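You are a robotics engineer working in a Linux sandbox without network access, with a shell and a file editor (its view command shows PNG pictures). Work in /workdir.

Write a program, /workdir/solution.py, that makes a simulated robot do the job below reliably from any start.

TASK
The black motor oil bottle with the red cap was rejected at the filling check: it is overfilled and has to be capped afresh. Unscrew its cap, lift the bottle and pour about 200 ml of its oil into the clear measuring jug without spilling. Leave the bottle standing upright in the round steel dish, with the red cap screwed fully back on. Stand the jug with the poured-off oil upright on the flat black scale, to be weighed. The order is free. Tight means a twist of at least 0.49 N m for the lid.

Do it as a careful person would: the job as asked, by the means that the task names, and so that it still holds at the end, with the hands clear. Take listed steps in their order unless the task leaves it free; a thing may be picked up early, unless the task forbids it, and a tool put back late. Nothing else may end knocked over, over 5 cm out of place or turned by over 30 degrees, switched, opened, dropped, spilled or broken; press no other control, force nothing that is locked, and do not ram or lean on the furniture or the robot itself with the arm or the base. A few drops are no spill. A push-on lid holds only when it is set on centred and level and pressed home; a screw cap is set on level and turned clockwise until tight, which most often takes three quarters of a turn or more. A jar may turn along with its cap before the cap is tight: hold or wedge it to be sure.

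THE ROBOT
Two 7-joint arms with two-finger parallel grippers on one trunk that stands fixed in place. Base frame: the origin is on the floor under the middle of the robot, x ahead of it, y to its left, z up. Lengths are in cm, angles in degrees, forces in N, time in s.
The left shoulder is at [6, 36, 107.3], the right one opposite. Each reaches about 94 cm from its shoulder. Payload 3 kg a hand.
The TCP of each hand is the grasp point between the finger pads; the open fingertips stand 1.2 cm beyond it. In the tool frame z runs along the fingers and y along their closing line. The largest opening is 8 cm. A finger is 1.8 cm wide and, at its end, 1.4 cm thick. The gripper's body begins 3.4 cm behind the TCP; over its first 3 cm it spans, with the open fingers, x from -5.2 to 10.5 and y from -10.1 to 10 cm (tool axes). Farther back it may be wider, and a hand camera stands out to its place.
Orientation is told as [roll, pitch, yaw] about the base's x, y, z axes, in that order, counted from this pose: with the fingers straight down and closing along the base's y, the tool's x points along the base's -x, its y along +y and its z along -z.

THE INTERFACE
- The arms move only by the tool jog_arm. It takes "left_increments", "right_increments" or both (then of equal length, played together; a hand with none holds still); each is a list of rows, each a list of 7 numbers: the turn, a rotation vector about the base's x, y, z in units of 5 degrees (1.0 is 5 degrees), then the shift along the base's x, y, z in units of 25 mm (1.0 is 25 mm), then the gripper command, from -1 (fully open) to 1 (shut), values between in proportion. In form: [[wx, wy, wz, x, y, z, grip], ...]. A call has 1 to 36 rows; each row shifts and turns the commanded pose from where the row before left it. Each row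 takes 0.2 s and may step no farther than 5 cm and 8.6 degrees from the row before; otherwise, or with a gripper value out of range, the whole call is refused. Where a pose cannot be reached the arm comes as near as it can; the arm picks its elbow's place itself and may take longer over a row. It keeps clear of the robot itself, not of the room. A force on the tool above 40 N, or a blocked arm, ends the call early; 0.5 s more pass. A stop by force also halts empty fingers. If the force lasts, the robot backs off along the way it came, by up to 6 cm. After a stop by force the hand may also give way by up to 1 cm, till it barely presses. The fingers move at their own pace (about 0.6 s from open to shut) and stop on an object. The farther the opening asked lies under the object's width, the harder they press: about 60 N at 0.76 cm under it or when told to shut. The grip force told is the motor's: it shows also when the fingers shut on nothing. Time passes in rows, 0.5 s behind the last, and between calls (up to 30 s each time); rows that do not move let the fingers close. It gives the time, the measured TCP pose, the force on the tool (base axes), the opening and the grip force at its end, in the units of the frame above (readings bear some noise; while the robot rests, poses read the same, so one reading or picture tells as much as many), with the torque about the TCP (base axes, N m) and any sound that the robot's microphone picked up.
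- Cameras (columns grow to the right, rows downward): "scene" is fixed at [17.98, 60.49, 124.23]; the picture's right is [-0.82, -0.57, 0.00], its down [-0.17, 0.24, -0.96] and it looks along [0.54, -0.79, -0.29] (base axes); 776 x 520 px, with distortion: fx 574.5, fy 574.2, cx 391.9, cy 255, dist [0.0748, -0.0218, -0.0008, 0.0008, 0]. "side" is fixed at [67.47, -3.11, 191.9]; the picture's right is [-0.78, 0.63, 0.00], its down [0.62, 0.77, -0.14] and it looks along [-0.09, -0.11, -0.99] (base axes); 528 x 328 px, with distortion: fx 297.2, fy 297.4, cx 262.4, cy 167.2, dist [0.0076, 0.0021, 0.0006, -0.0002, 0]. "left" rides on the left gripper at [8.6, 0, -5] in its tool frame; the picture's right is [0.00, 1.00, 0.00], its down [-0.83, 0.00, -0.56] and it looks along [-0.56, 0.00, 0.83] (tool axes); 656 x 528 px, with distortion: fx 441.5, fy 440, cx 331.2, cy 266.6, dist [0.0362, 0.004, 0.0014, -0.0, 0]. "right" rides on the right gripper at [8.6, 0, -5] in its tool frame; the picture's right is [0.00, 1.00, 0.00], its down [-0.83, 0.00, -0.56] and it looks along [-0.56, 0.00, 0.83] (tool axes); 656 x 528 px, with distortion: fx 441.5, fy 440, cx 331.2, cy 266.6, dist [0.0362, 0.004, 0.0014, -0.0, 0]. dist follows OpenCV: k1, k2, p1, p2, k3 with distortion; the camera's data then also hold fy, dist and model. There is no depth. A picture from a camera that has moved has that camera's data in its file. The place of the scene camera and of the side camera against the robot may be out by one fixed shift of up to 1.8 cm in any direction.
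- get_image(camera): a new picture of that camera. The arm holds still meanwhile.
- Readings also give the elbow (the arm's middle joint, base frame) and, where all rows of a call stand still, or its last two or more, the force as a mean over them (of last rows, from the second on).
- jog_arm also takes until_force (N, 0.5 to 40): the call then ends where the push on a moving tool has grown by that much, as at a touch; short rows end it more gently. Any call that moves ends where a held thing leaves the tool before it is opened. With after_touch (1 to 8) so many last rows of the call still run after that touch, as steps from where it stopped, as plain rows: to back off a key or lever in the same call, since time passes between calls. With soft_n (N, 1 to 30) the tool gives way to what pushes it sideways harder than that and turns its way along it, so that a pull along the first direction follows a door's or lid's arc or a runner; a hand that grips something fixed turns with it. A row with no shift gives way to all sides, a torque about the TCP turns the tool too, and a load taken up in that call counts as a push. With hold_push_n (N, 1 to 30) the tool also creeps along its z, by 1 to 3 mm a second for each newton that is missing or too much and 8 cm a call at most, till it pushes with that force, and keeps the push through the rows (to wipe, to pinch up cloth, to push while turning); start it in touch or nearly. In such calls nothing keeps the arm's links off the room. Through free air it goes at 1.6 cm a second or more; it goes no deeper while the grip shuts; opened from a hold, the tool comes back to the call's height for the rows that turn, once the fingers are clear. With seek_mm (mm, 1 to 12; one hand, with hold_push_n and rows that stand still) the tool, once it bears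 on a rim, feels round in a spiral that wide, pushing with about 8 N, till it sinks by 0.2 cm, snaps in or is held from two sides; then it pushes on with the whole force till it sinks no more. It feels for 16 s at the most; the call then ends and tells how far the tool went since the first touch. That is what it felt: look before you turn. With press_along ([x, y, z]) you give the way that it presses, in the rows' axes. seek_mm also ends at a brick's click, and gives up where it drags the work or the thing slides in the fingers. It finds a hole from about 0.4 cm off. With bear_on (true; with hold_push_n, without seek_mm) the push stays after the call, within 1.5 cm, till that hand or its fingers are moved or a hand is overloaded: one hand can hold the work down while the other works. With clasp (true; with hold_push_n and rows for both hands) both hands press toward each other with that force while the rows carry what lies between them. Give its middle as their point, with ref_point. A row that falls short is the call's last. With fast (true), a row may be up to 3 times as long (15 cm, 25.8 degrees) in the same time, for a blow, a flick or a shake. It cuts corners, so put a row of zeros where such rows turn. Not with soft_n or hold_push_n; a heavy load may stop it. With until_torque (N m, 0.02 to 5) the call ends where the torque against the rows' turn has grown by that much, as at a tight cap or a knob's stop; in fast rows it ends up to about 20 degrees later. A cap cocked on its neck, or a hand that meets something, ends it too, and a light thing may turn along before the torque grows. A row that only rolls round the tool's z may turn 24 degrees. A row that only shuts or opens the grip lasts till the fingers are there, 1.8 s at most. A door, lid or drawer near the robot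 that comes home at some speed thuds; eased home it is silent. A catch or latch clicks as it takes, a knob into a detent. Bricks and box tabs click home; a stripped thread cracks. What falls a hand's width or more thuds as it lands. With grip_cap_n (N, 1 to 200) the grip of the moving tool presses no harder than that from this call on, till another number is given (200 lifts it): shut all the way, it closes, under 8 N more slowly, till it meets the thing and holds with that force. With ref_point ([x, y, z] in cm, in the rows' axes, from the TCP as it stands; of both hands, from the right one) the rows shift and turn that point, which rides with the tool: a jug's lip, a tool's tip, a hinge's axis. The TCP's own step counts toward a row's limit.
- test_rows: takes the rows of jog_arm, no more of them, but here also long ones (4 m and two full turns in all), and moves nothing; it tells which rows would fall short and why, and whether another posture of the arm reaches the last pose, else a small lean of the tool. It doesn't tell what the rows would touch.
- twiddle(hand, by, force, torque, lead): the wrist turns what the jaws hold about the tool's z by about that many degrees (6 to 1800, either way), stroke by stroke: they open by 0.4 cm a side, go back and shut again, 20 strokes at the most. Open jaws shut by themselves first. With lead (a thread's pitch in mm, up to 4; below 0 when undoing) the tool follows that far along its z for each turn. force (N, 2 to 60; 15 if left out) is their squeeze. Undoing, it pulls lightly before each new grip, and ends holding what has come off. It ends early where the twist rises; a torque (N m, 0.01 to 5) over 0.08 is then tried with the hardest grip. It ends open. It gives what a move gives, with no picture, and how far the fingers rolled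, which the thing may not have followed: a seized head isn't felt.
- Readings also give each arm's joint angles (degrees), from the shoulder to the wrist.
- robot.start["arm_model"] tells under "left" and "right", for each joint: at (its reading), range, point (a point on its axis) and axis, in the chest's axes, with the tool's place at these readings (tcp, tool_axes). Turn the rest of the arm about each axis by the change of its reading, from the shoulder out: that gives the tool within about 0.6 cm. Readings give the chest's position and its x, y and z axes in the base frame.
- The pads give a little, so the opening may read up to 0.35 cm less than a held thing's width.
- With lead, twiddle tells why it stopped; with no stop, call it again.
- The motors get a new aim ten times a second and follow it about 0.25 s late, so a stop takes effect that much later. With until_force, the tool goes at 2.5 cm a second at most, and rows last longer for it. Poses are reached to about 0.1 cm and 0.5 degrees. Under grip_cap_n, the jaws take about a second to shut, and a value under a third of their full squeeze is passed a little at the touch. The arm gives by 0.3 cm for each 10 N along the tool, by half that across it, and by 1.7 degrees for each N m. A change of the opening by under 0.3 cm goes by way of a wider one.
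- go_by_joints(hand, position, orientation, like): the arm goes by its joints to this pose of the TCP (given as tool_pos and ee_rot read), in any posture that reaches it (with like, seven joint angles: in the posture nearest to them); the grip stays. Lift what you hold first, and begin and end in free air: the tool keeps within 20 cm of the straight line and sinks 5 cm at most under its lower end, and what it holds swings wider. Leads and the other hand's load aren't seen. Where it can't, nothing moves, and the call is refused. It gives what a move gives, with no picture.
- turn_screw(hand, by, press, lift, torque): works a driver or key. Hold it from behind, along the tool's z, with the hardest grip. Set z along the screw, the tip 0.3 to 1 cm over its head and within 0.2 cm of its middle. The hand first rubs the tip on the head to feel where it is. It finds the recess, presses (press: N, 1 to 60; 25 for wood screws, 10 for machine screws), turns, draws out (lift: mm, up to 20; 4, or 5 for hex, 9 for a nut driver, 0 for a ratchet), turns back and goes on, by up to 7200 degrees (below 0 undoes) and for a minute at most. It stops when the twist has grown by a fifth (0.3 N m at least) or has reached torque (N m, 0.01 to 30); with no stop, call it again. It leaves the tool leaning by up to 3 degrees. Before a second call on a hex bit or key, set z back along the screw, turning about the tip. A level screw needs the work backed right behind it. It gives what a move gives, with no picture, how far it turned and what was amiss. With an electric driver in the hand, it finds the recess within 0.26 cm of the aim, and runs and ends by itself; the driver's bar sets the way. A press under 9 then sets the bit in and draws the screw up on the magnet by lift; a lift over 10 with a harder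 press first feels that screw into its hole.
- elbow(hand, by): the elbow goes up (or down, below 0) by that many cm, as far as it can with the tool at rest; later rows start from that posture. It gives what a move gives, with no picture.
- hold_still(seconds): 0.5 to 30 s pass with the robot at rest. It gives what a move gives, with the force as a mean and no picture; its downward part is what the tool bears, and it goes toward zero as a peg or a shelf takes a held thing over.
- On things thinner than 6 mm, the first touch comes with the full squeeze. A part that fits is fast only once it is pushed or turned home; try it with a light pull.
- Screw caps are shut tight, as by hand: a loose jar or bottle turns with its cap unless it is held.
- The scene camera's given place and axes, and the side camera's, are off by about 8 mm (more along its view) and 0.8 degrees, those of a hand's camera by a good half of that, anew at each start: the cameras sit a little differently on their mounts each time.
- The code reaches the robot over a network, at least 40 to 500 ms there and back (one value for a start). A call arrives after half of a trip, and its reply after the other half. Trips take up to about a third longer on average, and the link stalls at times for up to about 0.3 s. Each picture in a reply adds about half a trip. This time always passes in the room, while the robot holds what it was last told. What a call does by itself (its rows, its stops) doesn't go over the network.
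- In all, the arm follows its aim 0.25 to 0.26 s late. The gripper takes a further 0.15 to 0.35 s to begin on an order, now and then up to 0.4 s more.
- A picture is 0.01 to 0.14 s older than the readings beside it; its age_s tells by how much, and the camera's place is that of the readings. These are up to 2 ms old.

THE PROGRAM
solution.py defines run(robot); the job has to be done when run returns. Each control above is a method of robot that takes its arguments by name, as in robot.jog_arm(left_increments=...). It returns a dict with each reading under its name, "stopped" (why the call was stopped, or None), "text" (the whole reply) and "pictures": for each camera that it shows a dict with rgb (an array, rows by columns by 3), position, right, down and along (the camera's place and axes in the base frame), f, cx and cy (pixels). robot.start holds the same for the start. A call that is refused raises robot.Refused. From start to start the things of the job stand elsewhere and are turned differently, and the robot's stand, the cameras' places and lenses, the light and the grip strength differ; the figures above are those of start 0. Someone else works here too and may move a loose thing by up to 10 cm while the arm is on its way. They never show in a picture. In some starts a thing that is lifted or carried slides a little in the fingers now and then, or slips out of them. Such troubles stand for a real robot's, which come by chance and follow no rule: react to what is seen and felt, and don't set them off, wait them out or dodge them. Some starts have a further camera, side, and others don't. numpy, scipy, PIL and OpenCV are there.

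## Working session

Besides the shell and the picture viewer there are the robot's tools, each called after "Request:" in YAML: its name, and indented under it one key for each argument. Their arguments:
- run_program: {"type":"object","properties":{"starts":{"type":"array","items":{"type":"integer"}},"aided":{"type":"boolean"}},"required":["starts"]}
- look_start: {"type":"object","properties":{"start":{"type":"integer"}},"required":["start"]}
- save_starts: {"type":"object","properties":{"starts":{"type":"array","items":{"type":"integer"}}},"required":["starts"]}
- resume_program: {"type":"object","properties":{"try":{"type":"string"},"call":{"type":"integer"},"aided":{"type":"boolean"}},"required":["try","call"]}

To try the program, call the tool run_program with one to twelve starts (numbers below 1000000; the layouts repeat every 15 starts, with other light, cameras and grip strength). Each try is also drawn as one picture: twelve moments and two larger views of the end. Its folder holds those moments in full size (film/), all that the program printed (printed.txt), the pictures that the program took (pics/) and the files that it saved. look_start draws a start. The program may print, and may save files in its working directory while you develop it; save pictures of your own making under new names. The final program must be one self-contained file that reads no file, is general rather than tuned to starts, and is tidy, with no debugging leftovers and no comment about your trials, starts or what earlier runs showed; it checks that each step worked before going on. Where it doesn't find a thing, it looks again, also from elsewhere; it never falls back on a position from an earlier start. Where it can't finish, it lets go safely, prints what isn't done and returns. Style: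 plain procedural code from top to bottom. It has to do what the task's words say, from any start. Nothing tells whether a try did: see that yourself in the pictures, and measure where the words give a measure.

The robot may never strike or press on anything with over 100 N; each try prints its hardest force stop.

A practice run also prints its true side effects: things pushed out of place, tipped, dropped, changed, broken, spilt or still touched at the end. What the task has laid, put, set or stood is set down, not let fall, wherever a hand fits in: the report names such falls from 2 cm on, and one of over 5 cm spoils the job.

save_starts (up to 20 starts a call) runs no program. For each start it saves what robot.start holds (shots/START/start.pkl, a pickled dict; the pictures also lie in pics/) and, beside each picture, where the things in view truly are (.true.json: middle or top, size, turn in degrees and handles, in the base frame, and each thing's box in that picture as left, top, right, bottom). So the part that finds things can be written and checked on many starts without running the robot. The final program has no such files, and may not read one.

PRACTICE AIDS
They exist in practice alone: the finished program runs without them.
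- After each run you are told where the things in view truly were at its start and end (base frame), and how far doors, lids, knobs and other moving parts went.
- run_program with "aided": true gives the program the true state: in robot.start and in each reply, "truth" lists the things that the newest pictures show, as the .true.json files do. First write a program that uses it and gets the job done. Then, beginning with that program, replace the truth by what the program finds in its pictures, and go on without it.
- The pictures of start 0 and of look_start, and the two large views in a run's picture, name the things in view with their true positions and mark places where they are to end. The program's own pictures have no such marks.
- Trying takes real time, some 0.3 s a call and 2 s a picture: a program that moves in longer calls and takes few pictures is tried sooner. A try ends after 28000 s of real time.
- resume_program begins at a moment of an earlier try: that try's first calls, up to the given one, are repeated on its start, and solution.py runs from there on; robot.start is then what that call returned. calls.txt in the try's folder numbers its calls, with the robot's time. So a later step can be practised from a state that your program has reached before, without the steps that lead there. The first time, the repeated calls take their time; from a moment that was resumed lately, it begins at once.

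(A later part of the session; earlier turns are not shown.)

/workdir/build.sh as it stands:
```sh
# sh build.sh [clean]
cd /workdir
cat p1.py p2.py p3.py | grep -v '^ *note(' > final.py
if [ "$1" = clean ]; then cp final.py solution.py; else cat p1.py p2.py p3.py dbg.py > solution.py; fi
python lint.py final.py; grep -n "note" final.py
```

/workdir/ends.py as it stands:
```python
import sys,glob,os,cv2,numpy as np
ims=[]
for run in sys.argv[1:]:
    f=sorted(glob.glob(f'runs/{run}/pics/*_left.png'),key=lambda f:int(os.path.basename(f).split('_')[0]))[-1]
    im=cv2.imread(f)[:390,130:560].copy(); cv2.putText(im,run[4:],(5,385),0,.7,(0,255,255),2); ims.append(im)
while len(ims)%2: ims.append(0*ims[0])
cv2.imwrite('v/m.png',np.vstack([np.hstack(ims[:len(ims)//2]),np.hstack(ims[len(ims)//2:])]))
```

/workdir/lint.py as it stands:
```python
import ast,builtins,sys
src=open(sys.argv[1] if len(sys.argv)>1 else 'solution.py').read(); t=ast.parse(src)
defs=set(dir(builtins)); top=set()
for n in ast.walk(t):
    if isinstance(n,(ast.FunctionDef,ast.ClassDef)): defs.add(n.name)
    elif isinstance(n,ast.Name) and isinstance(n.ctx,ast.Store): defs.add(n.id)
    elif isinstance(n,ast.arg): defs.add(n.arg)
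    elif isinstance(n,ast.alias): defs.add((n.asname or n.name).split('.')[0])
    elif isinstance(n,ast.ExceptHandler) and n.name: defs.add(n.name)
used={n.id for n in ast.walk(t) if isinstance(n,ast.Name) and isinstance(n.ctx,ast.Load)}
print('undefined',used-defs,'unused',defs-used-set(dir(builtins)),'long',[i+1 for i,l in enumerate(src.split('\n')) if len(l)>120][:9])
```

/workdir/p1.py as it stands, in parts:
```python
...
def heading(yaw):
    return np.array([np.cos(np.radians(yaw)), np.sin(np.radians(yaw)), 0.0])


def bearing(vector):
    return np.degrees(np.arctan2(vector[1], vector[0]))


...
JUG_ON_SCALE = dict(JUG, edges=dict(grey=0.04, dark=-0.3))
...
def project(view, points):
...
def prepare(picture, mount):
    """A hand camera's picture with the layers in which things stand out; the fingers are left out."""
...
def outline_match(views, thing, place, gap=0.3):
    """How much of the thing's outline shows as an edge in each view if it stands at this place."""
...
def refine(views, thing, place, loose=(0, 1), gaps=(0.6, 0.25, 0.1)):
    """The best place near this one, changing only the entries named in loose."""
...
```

```bash
cd /workdir; sh build.sh clean; cat p1.py
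```

```text
undefined set() unused {'run', '_'} long []
359:    """Shuts the hand on a thing and notes how it lies in the hand and where it was taken from."""
942:    """Stands back what the hand carries, or notes where it was lost; then opens and withdraws the hand."""
"""Pours 200 ml of oil from the bottle into the jug, recaps the bottle and puts both away."""
import cv2
import numpy as np
from scipy.optimize import least_squares, minimize
from scipy.spatial.transform import Rotation

# Lengths are in cm, angles in degrees, forces in N. A place is [x, y, z of the foot, yaw].
BOTTLE_LENGTH, BOTTLE_WIDTH, MOUTH_HEIGHT, MOUTH_RADIUS = 11.7, 5.8, 21.0, 1.7
CAP_RADIUS, CAP_HEIGHT, CAP_FOOT = 2.0, 2.2, 20.4
JUG_RADIUS, JUG_HEIGHT, JUG_TAPER, JUG_WEIGHT = 5.95, 14.5, 4.9, 1.57
DISH_RADIUS, DISH_HEIGHT, DISH_FLOOR = 7.4, 4.2, 1.4
SCALE_LENGTH, SCALE_WIDTH, SCALE_HEIGHT, PAN_OFFSET = 22.0, 17.0, 1.8, 1.8
OIL_WEIGHT = 9.81 * 0.87e-3    # of one ml
PORTION = 200 * OIL_WEIGHT
UP = np.array([0.0, 0.0, 1.0])


# ---------------------------------------------------------------- shapes

def turn(axes, angles):
    return Rotation.from_euler(axes, angles, degrees=True).as_matrix()


def heading(yaw):
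    return np.array([np.cos(np.radians(yaw)), np.sin(np.radians(yaw)), 0.0])


def bearing(vector):
    return np.degrees(np.arctan2(vector[1], vector[0]))


def wrap(angle, period=360.0):
    return (angle + period / 2) % period - period / 2


def apart(a, b):
    """The distance of two points or places, seen from above."""
    return np.hypot(a[0] - b[0], a[1] - b[1])


def ring(radius, z, length=0.0, width=0.0, x=0.0):
    """Points round a level circle, or round a rectangle with corners of that radius."""
    a = np.radians(np.arange(-175, 180, 10))
    return np.c_[x + radius * np.cos(a) + np.sign(np.cos(a)) * max(length / 2 - radius, 0),
                 radius * np.sin(a) + np.sign(np.sin(a)) * max(width / 2 - radius, 0), z + 0 * a]


def stand(points, place):
    cos, sin, _ = heading(place[3])
    return points @ np.array([[cos, sin, 0], [-sin, cos, 0], [0, 0, 1]]) + place[:3]


def body(thing, place):
    return stand(thing["parts"][0][0], place)


def outside(points, spot):
    """How far a spot lies outside the outline of these points, seen from above."""
    outline = cv2.convexHull(points[:, :2].astype(np.float32))
    return -cv2.pointPolygonTest(outline, (float(spot[0]), float(spot[1])), True)


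CAP_SHAPE = np.r_[ring(CAP_RADIUS, -CAP_HEIGHT / 2), ring(CAP_RADIUS - 0.05, CAP_HEIGHT / 2 - 0.1)]
SPOUT = 1.2 * np.exp(-((180 - abs(np.arange(-175, 180, 10))) / 25) ** 2)
LABEL = np.array([[x, BOTTLE_WIDTH / 2 - 0.1, z] for x in (-4.4, 4.4) for z in (2.4, 11.0)])
JUG_RIM = ring(1.0, JUG_HEIGHT) * np.c_[JUG_RADIUS + SPOUT, JUG_RADIUS + SPOUT, 1 + 0 * SPOUT]

# Each thing: its convex parts with their weights (below 0 for a pale part on a black body), the
# picture layers that show it with the step from outside to inside that counts as a clear edge,
# the search's spacing and the match that is trusted.
# The cap and the mouth are placed by the foot of the bottle under them, the loose cap by its middle.
CAP = dict(name="cap", edges=dict(red=0.15), spacing=1.0, trusted=0.6,
           parts=[(CAP_SHAPE + (CAP_FOOT + CAP_HEIGHT / 2) * UP, 1)])
CAP_FLAT = dict(CAP, parts=[(CAP_SHAPE, 1)])
CAP_ON_SIDE = dict(CAP, yaws=np.arange(-180, 0, 15), parts=[(CAP_SHAPE @ turn("y", 90), 1)])
MOUTH = dict(name="bottle's mouth", edges=dict(dark=0.6, grey=-0.12), spacing=0.7, trusted=0.66,
             parts=[(ring(MOUTH_RADIUS, MOUTH_HEIGHT), 1)])
BOTTLE = dict(name="bottle", edges=dict(black=0.15),
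              parts=[(np.r_[ring(2.2, 0.5, BOTTLE_LENGTH, BOTTLE_WIDTH), ring(2.2, 13.7, 11.4, BOTTLE_WIDTH),
                            ring(1.7, 15.9, 10.6, 4.4), ring(1.9, 20.0)], 1),
                     (LABEL, -1), (LABEL * [1, -1, 1], -1)])
JUG = dict(name="jug", edges=dict(grey=0.04), spacing=1.5, trusted=0.45, yaws=np.arange(0, 360, 10),
           parts=[(np.r_[ring(4.65, 0.0), JUG_RIM], 0.8),
                  (np.r_[ring(0.3, 12.5, 4.0, 2.2, 7.8), ring(0.3, 12.0, 1.0, 2.2, 9.5)], 0.1),
                  (np.r_[ring(0.3, 12.0, 1.0, 2.2, 9.5), ring(0.3, 4.0, 1.0, 2.0, 8.8)], 0.1)])
JUG_ON_SCALE = dict(JUG, edges=dict(grey=0.04, dark=-0.3))
DISH = dict(name="dish", edges=dict(grey=0.1), spacing=1.5, trusted=0.5,
            parts=[(np.r_[ring(6.2, 0.2), ring(DISH_RADIUS, DISH_HEIGHT)], 1)])
SCALE = dict(name="scale", edges=dict(grey=0.15), spacing=2.0, trusted=0.4, yaws=np.arange(-45, 46, 5),
             parts=[(np.r_[ring(1.5, 0.6, SCALE_LENGTH, SCALE_WIDTH),
                           ring(1.5, SCALE_HEIGHT, SCALE_LENGTH, SCALE_WIDTH)], 1)])


# ---------------------------------------------------------------- cameras

def camera_axes(view):
    return np.array([view["right"], view["down"], view["along"]], float)


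def project(view, points):
    local = (points - view["position"]) @ camera_axes(view).T
    x, y = (local[:, :2] / np.maximum(local[:, 2:], 1.0)).T
    k1, k2, p1, p2, k3 = view["dist"]
    r = np.minimum(x * x + y * y, 1.5)
    return np.c_[view["f"] * (x * k + 2 * p1 * x * y + p2 * (r + 2 * x * x)) + view["cx"],
                 view["fy"] * (y * k + p1 * (r + 2 * y * y) + 2 * p2 * x * y) + view["cy"]]


def rays(view, pixels):
    """Lines of sight through these pixels, in the camera's own axes."""
    matrix = np.array([[view["f"], 0, view["cx"]], [0, view["fy"], view["cy"]], [0, 0, 1]])
    flat = cv2.undistortPoints(np.reshape(pixels, (-1, 1, 2)).astype(float), matrix, np.array(view["dist"], float))
    return np.c_[flat[:, 0], np.ones(len(flat))]


def on_level(view, sights, z):
    lines = sights @ camera_axes(view)
    return view["position"] + lines * (z - view["position"][2]) / np.minimum(lines[:, 2:], -1e-3)


def remount(view, mount):
    """The view with its camera turned and shifted on its mount."""
    axes = camera_axes(view)
    right, down, along = Rotation.from_rotvec(mount[:3], degrees=True).as_matrix() @ axes
    return dict(view, position=view["position"] + mount[3:6] @ axes, right=right, down=down, along=along)


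def calibrate(views):
    """How the camera sits on its mount and how high the bench is, from the bench's grain."""
    sift = cv2.SIFT_create(2500, contrastThreshold=0.012)
    spots = []
    for view in views:
        keys, looks = sift.detectAndCompute(cv2.cvtColor(view["rgb"], cv2.COLOR_RGB2GRAY), view["free"])
        spots.append((rays(view, np.array([key.pt for key in keys]) - 0.25), looks))
    pairs = []
    for i in range(len(views)):
        for j in range(i):
            found = cv2.BFMatcher().knnMatch(spots[i][1], spots[j][1], k=2)
            found = [a for a, b in found if a.distance < 0.75 * b.distance]
            pairs.append((i, j, spots[i][0][[m.queryIdx for m in found]], spots[j][0][[m.trainIdx for m in found]]))

    def gaps(x):
        moved = [remount(view, x) for view in views]
        return np.concatenate([on_level(moved[i], a, x[6]) - on_level(moved[j], b, x[6])
                               for i, j, a, b in pairs])[:, :2]

    x = max((np.r_[np.zeros(6), z] for z in np.arange(60, 100, 0.5)),
            key=lambda x: np.exp(-(gaps(x) ** 2).sum(1) / 4).sum())
    for limit in (3.0, 1.0, 0.4):
        close = np.linalg.norm(gaps(x), axis=1) < limit
        x = least_squares(lambda x: np.r_[gaps(x)[close].ravel(), 0.3 * x[:6]], x,
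                          loss="soft_l1", f_scale=limit / 6).x
    return x[:6], x[6], close.sum()


def prepare(picture, mount):
    """A hand camera's picture with the layers in which things stand out; the fingers are left out."""
    view = remount(picture, mount)
    r, g, b = cv2.split(cv2.GaussianBlur(picture["rgb"].astype(np.float32), (0, 0), 1.0))
    view["grey"] = (b - r) / (r + b + 12)
    view["red"] = (r - g - abs(g - b)) / (r + g + b + 30)
    view["dark"] = -np.log(r + g + b + 20)
    view["black"] = np.where(view["red"] > 0.15, 0, view["grey"]) + 0.1 * view["dark"]
    view["free"] = np.ones(r.shape, np.uint8)
    view["free"][int(0.74 * len(r)):] = 0
    return view


def hide(view, points):
    """Leaves out the part of the view that a convex body covers."""
    points = points[(points - view["position"]) @ view["along"] > 2]
    if len(points):
        hull = cv2.convexHull(project(view, points).astype(np.int32))
        cv2.fillConvexPoly(view["free"], hull, 0)
        cv2.polylines(view["free"], [hull], True, 0, 16)


# ---------------------------------------------------------------- fitting outlines

def outline_match(views, thing, place, gap=0.3):
    """How much of the thing's outline shows as an edge in each view if it stands at this place."""
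    scores = np.zeros(len(views))
    for points, weight in thing["parts"]:
        points = stand(points, place)
        middle = points.mean(0)
        for k, view in enumerate(views):
            depth = (middle - view["position"]) @ view["along"]
            if depth < 0.55 * np.linalg.norm(middle - view["position"]):
                continue
            hull = cv2.convexHull(project(view, points).astype(np.float32))[:, 0]
            hull = np.append(hull, hull[:1], axis=0).astype(float).view(complex)[:, 0]
            walked = np.append(0, np.cumsum(abs(np.diff(hull))))
            line = np.interp(np.linspace(0, walked[-1], 161), walked, hull)
            outward = -1j * np.diff(line) / (abs(np.diff(line)) + 1e-9) * max(gap * view["f"] / depth, 1.5)
            spots = (line[1:] + line[:-1]) / 2 + np.outer([-1, 1], outward)
            u, v = spots.real.astype(np.float32), spots.imag.astype(np.float32)
            steps = [np.subtract(*cv2.remap(view[layer], u, v, cv2.INTER_LINEAR)) / clear
                     for layer, clear in thing["edges"].items()]
            free = cv2.remap(view["free"], u, v, cv2.INTER_NEAREST).min(0)
            scores[k] += weight * np.mean(free * np.tanh(np.max(steps, axis=0)))
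    return scores


def best(views, thing, places):
    return max(places, key=lambda place: outline_match(views, thing, place).sum())


def refine(views, thing, place, loose=(0, 1), gaps=(0.6, 0.25, 0.1)):
    """The best place near this one, changing only the entries named in loose."""
    place = np.array(place, float)
    basis = np.diag([1.0, 1.0, 1.0, 8.0])[list(loose)]
    for gap in gaps:
        simplex = np.vstack([np.zeros(len(loose)), gap * np.eye(len(loose))])
        step = minimize(lambda d: -outline_match(views, thing, place + d @ basis, gap).sum(), simplex[0],
                        method="Nelder-Mead", options=dict(initial_simplex=simplex, xatol=0.01, fatol=1e-3)).x
        place += step @ basis
    return place


def search(views, thing, around, reach=(12, 12), loose=(0, 1)):
    """The best place within reach (along x, along y) of a place, and its match in each view."""
    rough, spacing = dict(thing, parts=thing["parts"][:1]), thing["spacing"]
    xs, ys = (np.arange(-(r // spacing), r // spacing + 1) * spacing for r in reach)
    grid = np.array([[x, y, 0, 0] for x in xs for y in ys]) + around
    scores = np.array([outline_match(views, rough, place, spacing).sum() for place in grid])
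    found = []
    for _ in range(4):
        place = grid[scores.argmax()]
        scores[np.linalg.norm(grid - place, axis=1) < 2.5 * spacing] = -np.inf
        place = refine(views, rough, place, gaps=(spacing, spacing / 2))
        if "yaws" in thing:
            turned = sorted((np.r_[place[:3], yaw] for yaw in thing["yaws"]),
                            key=lambda p: -outline_match(views, thing, p, 0.6).sum())
            found += [refine(views, thing, p, loose + (3,)) for p in turned[:3]]
        else:
            found.append(refine(views, thing, place, loose))
    place = best(views, thing, found)
    return place, outline_match(views, thing, place)


def shows_hollow(views, place):
    """Whether the cap that lies flat at this place shows its shaded inside rather than an even top."""
    top = stand(np.vstack([ring(radius, CAP_HEIGHT / 2) for radius in (0.4, 0.9, 1.4)]), place)
    shades = [cv2.remap(view["dark"], project(view, top)[None].astype(np.float32), None, cv2.INTER_LINEAR)
              for view in views]
    note("hollow", None, [np.ptp(shade) for shade in shades], [shade.mean() for shade in shades])
    return min(np.ptp(shade) for shade in shades) > 0.6
```

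```bash
cd /workdir && cp solution.py v/final_029.py && diff v/final_020.py solution.py
```

```text
627,628c627,628
<     """Lays the cap on its spot; from a leaning hand it comes down on its edge and tips on."""
<     hold, axes = cap_hold(CAP_FLAT, cap_spot()) + (UP if lean else 0), downward(-90, lean)
---
>     """Lays the cap on its spot; from a leaning hand it comes down on its edge and tips on.
>     A cap that comes up again on a finger is laid anew and wiped off on the bench."""
630,637c630,645
<     load.update(rest=(hold, axes))
<     bring(robot, "left", hold, axes)
<     set_down(robot, "left", hold, axes)
<     let_go(robot, "left")
<     if fingers(robot, "left", 0) > 1:
<         loads["left"] = dict(load, lifted=True)
<         raise Trouble("the cap has clung to a finger")
<     grips["left"] = -1.0
---
>     for rock in (0, *(20, -20, 25, -25) * 2):
>         hold, axes = cap_hold(CAP_FLAT, cap_spot()) + (UP if lean else 0), downward(-90, lean)
>         load.update(rest=(hold, axes))
>         bring(robot, "left", hold, axes)
>         set_down(robot, "left", hold, axes)
>         if rock:
>             fingers(robot, "left", load["width"] + 2.5)
>             forth, back = [(sign * rock / 8 * axes[:, 1], sign * 0.1 * axes[:, 1]) for sign in (1, -1)]
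>             jog(robot, "left", [forth] * 8 + [back] * 16 + [forth] * 8)
>         let_go(robot, "left")
>         if fingers(robot, "left", 0) < 1:
>             grips["left"] = -1.0
>             return
>         load.update(lifted=True, width=now["left_opening"])
>         loads["left"], lean = load, 0
>     raise Trouble("the cap clings to a finger")
```

Request:
run_program:
  starts: [131,132,133,134]

```text
start 131: the program ran to its end; ended at 560 s after 291 calls; force stops 0; side effects: none; picture: runs/029_start131/film.png
truly, at the start (base frame, cm): motor oil bottle middle [72.0, 5.0, 92.9], turned 0.0 degrees; measuring jug middle [66.8, -40.5, 87.2], turned 88.0 degrees; parts dish top [63.4, 38.3, 81.4], turned -96.0 degrees; parts scale pan top [71.8, 5.0, 81.8], turned -90.0 degrees; lid middle [72.0, 5.0, 103.3], turned 0.0 degrees
truly, at the end (base frame, cm): motor oil bottle middle [63.2, 38.3, 92.5], turned -1.0 degrees; measuring jug middle [70.6, 5.6, 89.0], turned 145.0 degrees; parts dish top [63.4, 38.3, 81.4], turned -96.0 degrees; parts scale pan top [71.8, 5.0, 81.8], turned -90.0 degrees; lid middle [63.2, 38.3, 103.0], turned 178.0 degrees; steel parts dish middle [63.4, 38.3, 82.1], turned -96.0 degrees
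truly, parts that move: crankshaft turns from 0 (shut) to 360 (open) degrees: 0 at the start, 0 to 0 on the way, 0 at the end; engine spark plug turns from 0 (shut) to 360 (open) degrees: 0 at the start, 0 to 0 on the way, 0 at the end; parts scale tare button slides from 0 (shut) to 2 (open) mm: -0 at the start, -0 to -0 on the way, -0 at the end; battery pack latch turns from 0 (shut) to 14 (open) degrees: -0 at the start, -0 to -0 on the way, -0 at the end; centre stand turns from 85 (shut) to 0 (open) degrees: -0 at the start, -0 to -0 on the way, -0 at the end
Done: about 196 ml poured.

start 132: the program ran to its end; ended at 630 s after 320 calls; force stops 0; side effects: none; picture: runs/029_start132/film.png
truly, at the start (base frame, cm): motor oil bottle middle [77.0, 5.0, 92.9], turned 0.0 degrees; measuring jug middle [76.3, -19.7, 87.2], turned -42.0 degrees; parts dish top [70.0, 53.8, 81.4], turned -119.0 degrees; parts scale pan top [76.8, 5.0, 81.8], turned -90.0 degrees; lid middle [77.0, 5.0, 103.3], turned 0.0 degrees
truly, at the end (base frame, cm): motor oil bottle middle [69.9, 53.9, 92.5], turned 0.0 degrees; measuring jug middle [77.9, 4.2, 89.0], turned -32.0 degrees; parts dish top [70.0, 53.8, 81.4], turned -119.0 degrees; parts scale pan top [76.8, 5.0, 81.8], turned -90.0 degrees; lid middle [69.9, 53.9, 103.0], turned 180.0 degrees
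truly, parts that move: parts scale tare button slides from 0 (shut) to 2 (open) mm: -0 at the start, -0 to -0 on the way, -0 at the end; battery pack latch turns from 0 (shut) to 14 (open) degrees: -0 at the start, -0 to -0 on the way, -0 at the end
Done: about 187 ml poured.

start 133: the program ran to its end; ended at 680 s after 347 calls; force stops 0; side effects: none; picture: runs/029_start133/film.png
truly, at the start (base frame, cm): motor oil bottle middle [72.0, 5.0, 92.9], turned 0.0 degrees; measuring jug middle [68.7, -26.4, 87.2], turned 121.0 degrees; parts dish top [67.0, 27.8, 81.4], turned -145.0 degrees; parts scale pan top [71.8, 5.0, 81.8], turned -90.0 degrees; lid middle [72.0, 5.0, 103.3], turned 0.0 degrees; steel parts dish middle [67.0, 27.8, 82.1], turned -145.0 degrees
truly, at the end (base frame, cm): motor oil bottle middle [66.9, 28.0, 92.5], turned -4.0 degrees; measuring jug middle [70.5, 5.2, 89.0], turned 149.0 degrees; parts dish top [67.0, 27.8, 81.4], turned -144.0 degrees; parts scale pan top [71.8, 5.0, 81.8], turned -90.0 degrees; lid middle [66.9, 28.0, 103.0], turned 179.0 degrees; steel parts dish middle [67.0, 27.8, 82.1], turned -144.0 degrees
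truly, parts that move: crankshaft turns from 0 (shut) to 360 (open) degrees: 0 at the start, 0 to 0 on the way, 0 at the end; engine spark plug turns from 0 (shut) to 360 (open) degrees: 0 at the start, 0 to 0 on the way, 0 at the end; parts scale tare button slides from 0 (shut) to 2 (open) mm: -0 at the start, -0 to -0 on the way, -0 at the end; battery pack latch turns from 0 (shut) to 14 (open) degrees: -0 at the start, -0 to -0 on the way, -0 at the end
recap: the bottle has not come up with the hand
Done: about 197 ml poured.

start 134: the program ran to its end; ended at 626 s after 311 calls; force stops 0; side effects: none; picture: runs/029_start134/film.png
truly, at the start (base frame, cm): motor oil bottle middle [72.0, 0.0, 92.9], turned 0.0 degrees; measuring jug middle [65.2, -44.8, 87.2], turned 149.0 degrees; parts dish top [70.9, 21.9, 81.4], turned 135.0 degrees; parts scale pan top [71.8, 0.0, 81.8], turned -90.0 degrees; lid middle [72.0, 0.0, 103.3], turned 0.0 degrees
truly, at the end (base frame, cm): motor oil bottle middle [70.8, 22.0, 92.5], turned -1.0 degrees; measuring jug middle [70.6, 0.0, 89.0], turned 161.0 degrees; parts dish top [70.9, 21.9, 81.4], turned 135.0 degrees; parts scale pan top [71.8, 0.0, 81.8], turned -90.0 degrees; lid middle [70.8, 22.0, 103.0], turned 158.0 degrees; steel parts dish middle [70.9, 21.9, 82.1], turned 135.0 degrees
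truly, parts that move: parts scale tare button slides from 0 (shut) to 2 (open) mm: -0 at the start, -0 to -0 on the way, -0 at the end; battery pack latch turns from 0 (shut) to 14 (open) degrees: -0 at the start, -0 to -0 on the way, -0 at the end; crankshaft turns from 0 (shut) to 360 (open) degrees: 0 at the start, 0 to 0 on the way, 0 at the end; centre stand turns from 85 (shut) to 0 (open) degrees: -0 at the start, -0 to -0 on the way, -0 at the end
Done: about 206 ml poured.
```

```bash
cd /workdir; python ends.py 029_start131 029_start132 029_start133 029_start134
```

```text
(no output)
```

View /workdir/v/m.png

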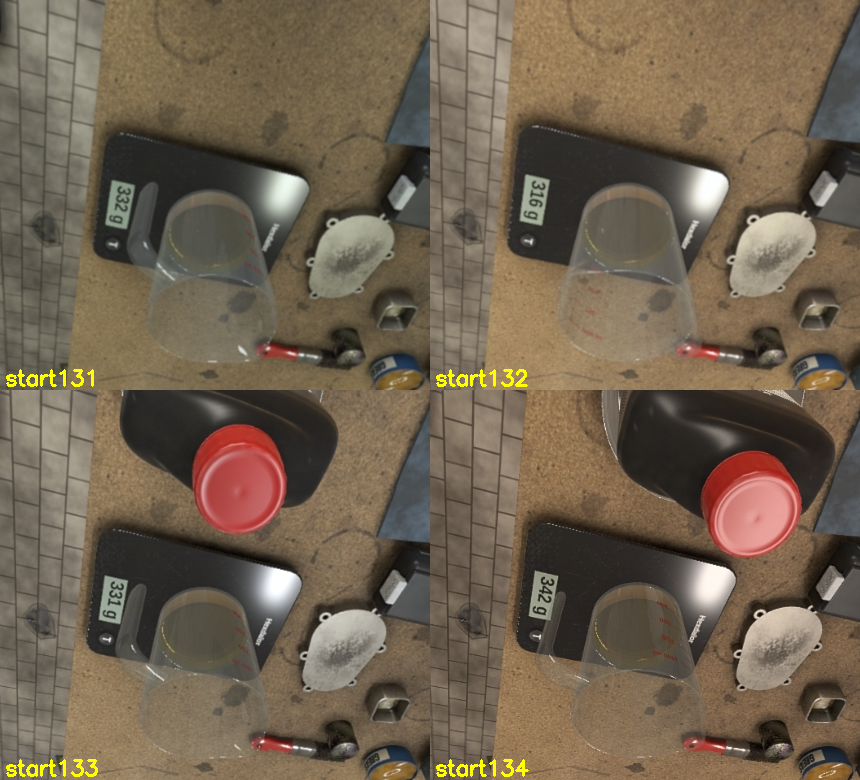

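```bash
cd /workdir && ls runs/029_start134/pics | tail -14; ls runs/029_start134/film; python - <<'EOF'
import cv2, glob, numpy as np
out=[]
for r in ("029_start132","029_start134"):
    f=sorted(glob.glob(f"runs/{r}/pics/*_left.png"))[-1]
    im=cv2.imread(f); print(f, im.shape)
    c=im[170:400,220:450]
    out.append(cv2.resize(c,None,fx=3.6,fy=3.6,interpolation=cv2.INTER_CUBIC))
cv2.imwrite("v/z.png",np.hstack(out))
EOF
```

```text
310_left.json
310_left.png
313_left.json
313_left.png
318_right.json
318_right.png
321_right.json
321_right.png
325_right.json
325_right.png
335_left.json
335_left.png
350_left.json
350_left.png
00_0s.png
01_29s.png
02_56s.png
03_84s.png
04_107s.png
05_170s.png
06_205s.png
07_270s.png
08_348s.png
09_433s.png
10_510s.png
11_626s.png
runs/029_start132/pics/360_left.png (528, 656, 3)
runs/029_start134/pics/350_left.png (528, 656, 3)
```

View /workdir/v/z.png

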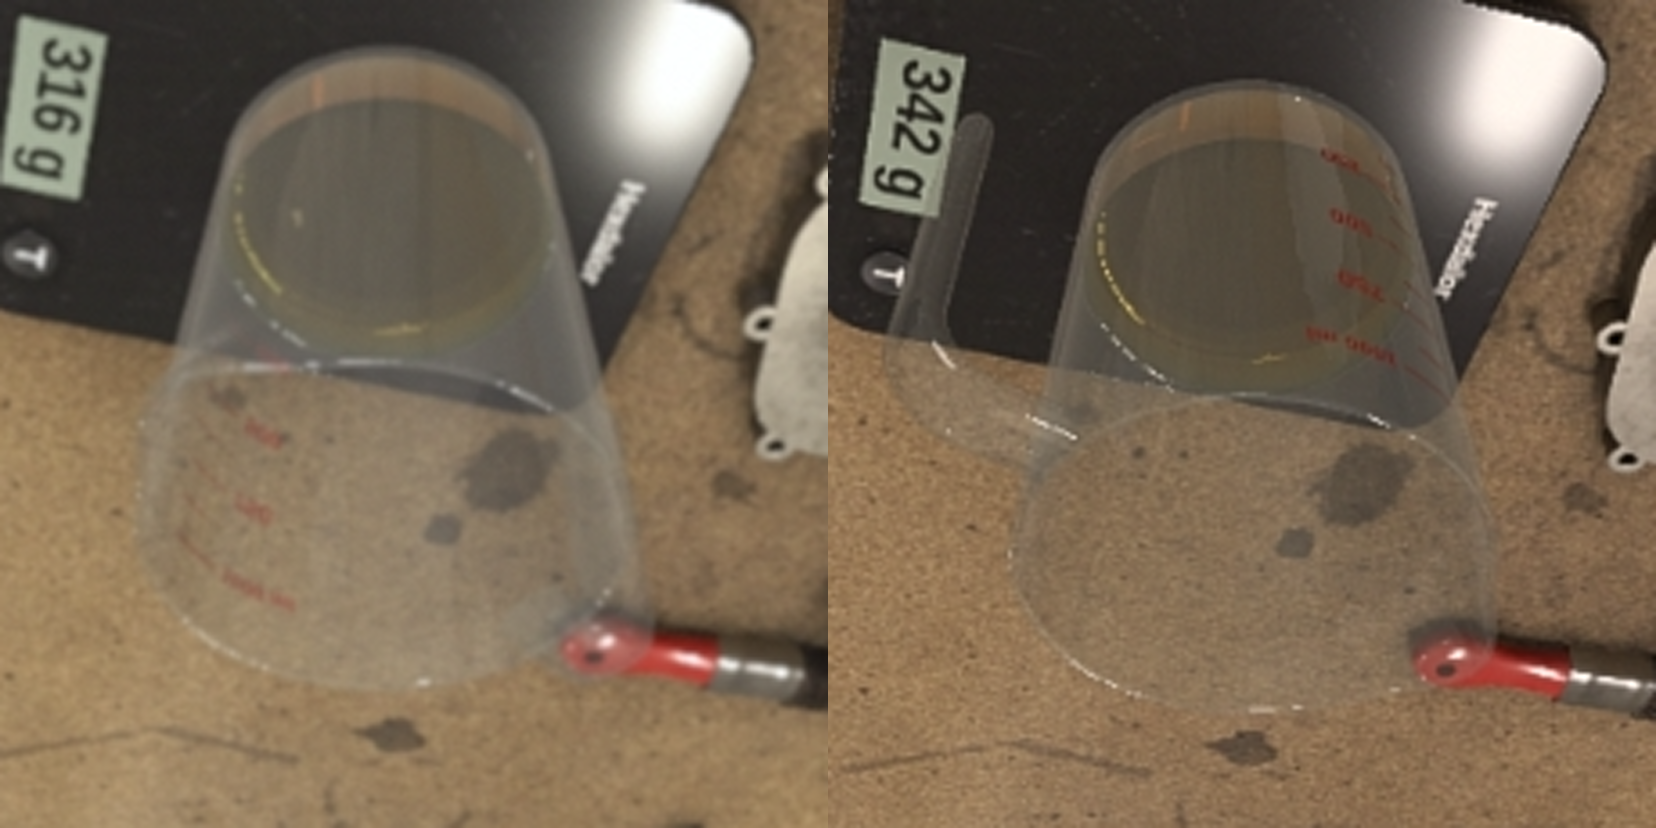

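```bash
cd /workdir && cat runs/029_start134/pics/350_left.json; python - <<'EOF'
import cv2, glob, json, numpy as np
exec(open("p1.py").read())
out=[]
for r,guess in (("029_start134",[70.6,0,81.8,161]),("029_start133",[70.5,5.2,81.8,149]),("029_start131",[70.6,5.6,81.8,145])):
    f=sorted(glob.glob(f"runs/{r}/pics/*_left.png"))[-1]
    j=json.load(open(f[:-3]+"json")); j={k:(np.array(v) if isinstance(v,list) else v) for k,v in j.items()}
    j["rgb"]=cv2.cvtColor(cv2.imread(f),cv2.COLOR_BGR2RGB)
    v=prepare(j,np.zeros(6))
    g=np.array(guess,float); g[:3]-=1.37*heading(g[3])
    p=refine([v],JUG_ON_SCALE,g,loose=(0,1,2)); print(r,g,p,outline_match([v],JUG_ON_SCALE,p))
    az0=bearing(v["position"]-p[:3])
    az=np.radians(np.linspace(az0-85,az0+85,560)); h=np.linspace(14.5,-0.5,900)
    R=4.65+(5.95-4.65)*h/14.5-0.1
    P=np.stack([p[0]+R[:,None]*np.cos(az),p[1]+R[:,None]*np.sin(az),p[2]+h[:,None]+0*az],-1)
    uv=project(v,P.reshape(-1,3)).reshape(900,560,2).astype(np.float32)
    im=cv2.remap(cv2.imread(f),uv,None,cv2.INTER_CUBIC)
    im=np.clip((im.astype(float)-50)*2.6,0,255).astype(np.uint8)
    for z in range(0,15):
        y=int((14.5-z)*60); cv2.line(im,(0,y),(25,y),(0,255,255),1); cv2.line(im,(535,y),(560,y),(0,255,255),1); cv2.putText(im,str(z),(28,y+5),0,0.5,(0,255,255),1)
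    out.append(im)
cv2.imwrite("v/z.png",np.hstack(out))
EOF
```

```text
{"position": [63.91, 28.73, 122.12], "right": [0.9661, 0.2582, -0.0037], "down": [0.1941, -0.7168, 0.6697], "along": [0.1702, -0.6478, -0.7425], "f": 441.5, "cx": 331.2, "cy": 266.6, "fy": 440.0, "dist": [0.0362, 0.004, 0.0014, -0.0, 0], "model": "radial", "age_s": 0.081}029_start134 [ 71.89536045  -0.44602837  81.8        161.        ] [ 71.88027164   0.37956424  82.81246357 161.        ] [0.74445285]
029_start133 [ 71.6743192    4.49439784  81.8        149.        ] [ 72.13999207   4.78852559  82.46295583 149.        ] [0.78615521]
029_start131 [ 71.7222383    4.81420028  81.8        145.        ] [ 72.18609634   5.19094633  82.40360608 145.        ] [0.86295211]
```

View /workdir/v/z.png

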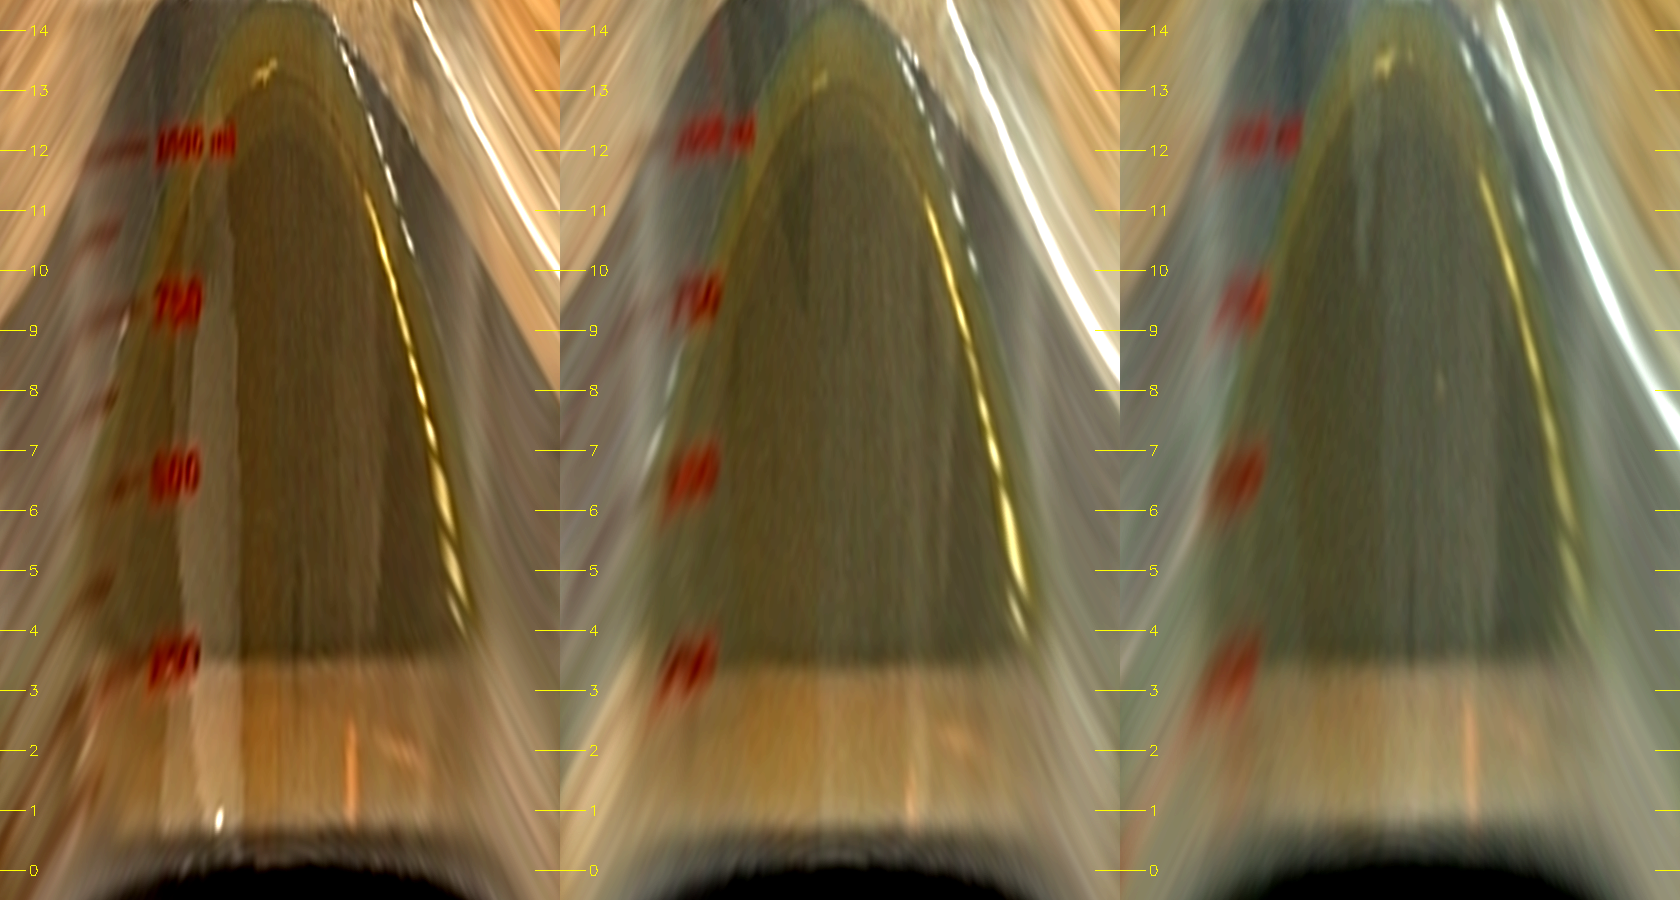

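```bash
cd /workdir; cmp solution.py v/final_029.py && echo same
```

```text
same
```

Request:
run_program:
  starts: [135,136,137,138]

```text
start 135: the program ran to its end; ended at 587 s after 312 calls; force stops 0; side effects: none; picture: runs/030_start135/film.png
truly, at the start (base frame, cm): motor oil bottle middle [72.0, 0.0, 92.9], turned 0.0 degrees; measuring jug middle [70.4, -39.4, 87.2], turned -102.0 degrees; parts dish top [73.5, 19.6, 81.4], turned 114.0 degrees; parts scale pan top [71.8, 0.0, 81.8], turned -90.0 degrees; lid middle [72.0, 0.0, 103.3], turned 0.0 degrees
truly, at the end (base frame, cm): motor oil bottle middle [73.2, 19.7, 92.5], turned -1.0 degrees; measuring jug middle [72.8, -1.4, 89.0], turned -45.0 degrees; parts dish top [73.5, 19.6, 81.4], turned 114.0 degrees; parts scale pan top [71.8, 0.0, 81.8], turned -90.0 degrees; lid middle [73.2, 19.7, 103.0], turned 159.0 degrees; steel parts dish middle [73.5, 19.6, 82.1], turned 114.0 degrees
truly, parts that move: parts scale tare button slides from 0 (shut) to 2 (open) mm: -0 at the start, -0 to -0 on the way, -0 at the end; crankshaft turns from 0 (shut) to 360 (open) degrees: 0 at the start, 0 to 0 on the way, 0 at the end; battery pack latch turns from 0 (shut) to 14 (open) degrees: -0 at the start, -0 to -0 on the way, -0 at the end
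Done: about 190 ml poured.

start 136: the program ran to its end; ended at 629 s after 289 calls; force stops 0; side effects: none; picture: runs/030_start136/film.png
truly, at the start (base frame, cm): motor oil bottle middle [72.0, 10.0, 92.9], turned 0.0 degrees; measuring jug middle [64.7, -36.0, 87.2], turned 72.0 degrees; parts dish top [65.7, 30.5, 81.4], turned 175.0 degrees; parts scale pan top [71.8, 10.0, 81.8], turned -90.0 degrees; lid middle [72.0, 10.0, 103.3], turned 0.0 degrees; steel parts dish middle [65.7, 30.5, 82.1], turned 175.0 degrees; parts scale tare button middle [61.4, 4.5, 81.9], slid to -0.0 (shut 0.0, open 0.2); parts scale middle [70.0, 10.0, 80.9], turned -90.0 degrees
truly, at the end (base frame, cm): motor oil bottle middle [65.6, 30.6, 92.5], turned -1.0 degrees; measuring jug middle [71.1, 10.7, 89.0], turned 127.0 degrees; parts dish top [65.7, 30.5, 81.4], turned 175.0 degrees; parts scale pan top [71.8, 10.0, 81.8], turned -90.0 degrees; lid middle [65.6, 30.6, 103.0], turned -177.0 degrees; steel parts dish middle [65.7, 30.5, 82.1], turned 175.0 degrees
truly, parts that move: parts scale tare button slides from 0 (shut) to 2 (open) mm: -0 at the start, -0 to -0 on the way, -0 at the end; battery pack latch turns from 0 (shut) to 14 (open) degrees: -0 at the start, -0 to -0 on the way, -0 at the end; crankshaft turns from 0 (shut) to 360 (open) degrees: 0 at the start, 0 to 0 on the way, 0 at the end; centre stand turns from 85 (shut) to 0 (open) degrees: -0 at the start, -0 to -0 on the way, -0 at the end
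Done: about 202 ml poured.

start 137: the program ran to its end; ended at 650 s after 290 calls; force stops 0; side effects: none; picture: runs/030_start137/film.png
truly, at the start (base frame, cm): motor oil bottle middle [72.0, 5.0, 92.9], turned 0.0 degrees; measuring jug middle [70.3, -33.2, 87.2], turned 121.0 degrees; parts dish top [64.7, 30.2, 81.4], turned -154.0 degrees; parts scale pan top [71.8, 5.0, 81.8], turned -90.0 degrees; lid middle [72.0, 5.0, 103.3], turned 0.0 degrees; steel parts dish middle [64.7, 30.2, 82.1], turned -154.0 degrees; parts scale middle [70.0, 5.0, 80.9], turned -90.0 degrees; parts scale tare button middle [61.4, -0.5, 81.9], slid to -0.0 (shut 0.0, open 0.2)
truly, at the end (base frame, cm): motor oil bottle middle [64.4, 30.1, 92.5], turned 0.0 degrees; measuring jug middle [70.5, 5.6, 89.0], turned 149.0 degrees; parts dish top [64.7, 30.2, 81.4], turned -154.0 degrees; parts scale pan top [71.8, 5.0, 81.8], turned -90.0 degrees; lid middle [64.4, 30.1, 103.0], turned 177.0 degrees; steel parts dish middle [64.7, 30.2, 82.1], turned -154.0 degrees
truly, parts that move: parts scale tare button slides from 0 (shut) to 2 (open) mm: -0 at the start, -0 to -0 on the way, -0 at the end; engine spark plug turns from 0 (shut) to 360 (open) degrees: 0 at the start, 0 to 0 on the way, 0 at the end; battery pack latch turns from 0 (shut) to 14 (open) degrees: -0 at the start, -0 to -0 on the way, -0 at the end; centre stand turns from 85 (shut) to 0 (open) degrees: -0 at the start, -0 to -0 on the way, -0 at the end
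Done: about 212 ml poured.

start 138: the program ran to its end; ended at 617 s after 284 calls; force stops 0; side effects: none; picture: runs/030_start138/film.png
truly, at the start (base frame, cm): motor oil bottle middle [72.0, 5.0, 92.9], turned 0.0 degrees; measuring jug middle [73.1, -17.8, 87.2], turned -63.0 degrees; parts dish top [64.8, 34.4, 81.4], turned -119.0 degrees; parts scale pan top [71.8, 5.0, 81.8], turned -90.0 degrees; lid middle [72.0, 5.0, 103.3], turned 0.0 degrees
truly, at the end (base frame, cm): motor oil bottle middle [65.1, 34.5, 92.5], turned -1.0 degrees; measuring jug middle [73.1, 4.0, 89.0], turned -34.0 degrees; parts dish top [64.8, 34.4, 81.4], turned -119.0 degrees; parts scale pan top [71.8, 5.0, 81.8], turned -90.0 degrees; lid middle [65.1, 34.5, 103.0], turned 178.0 degrees; steel parts dish middle [64.8, 34.4, 82.1], turned -119.0 degrees
truly, parts that move: crankshaft turns from 0 (shut) to 360 (open) degrees: 0 at the start, 0 to 0 on the way, 0 at the end; engine spark plug turns from 0 (shut) to 360 (open) degrees: 0 at the start, 0 to 0 on the way, 0 at the end; parts scale tare button slides from 0 (shut) to 2 (open) mm: -0 at the start, -0 to -0 on the way, -0 at the end; battery pack latch turns from 0 (shut) to 14 (open) degrees: -0 at the start, -0 to -0 on the way, -0 at the end
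Done: about 204 ml poured.
```

```bash
cd /workdir; python ends.py 030_start135 030_start136 030_start137 030_start138
```

```text
(no output)
```

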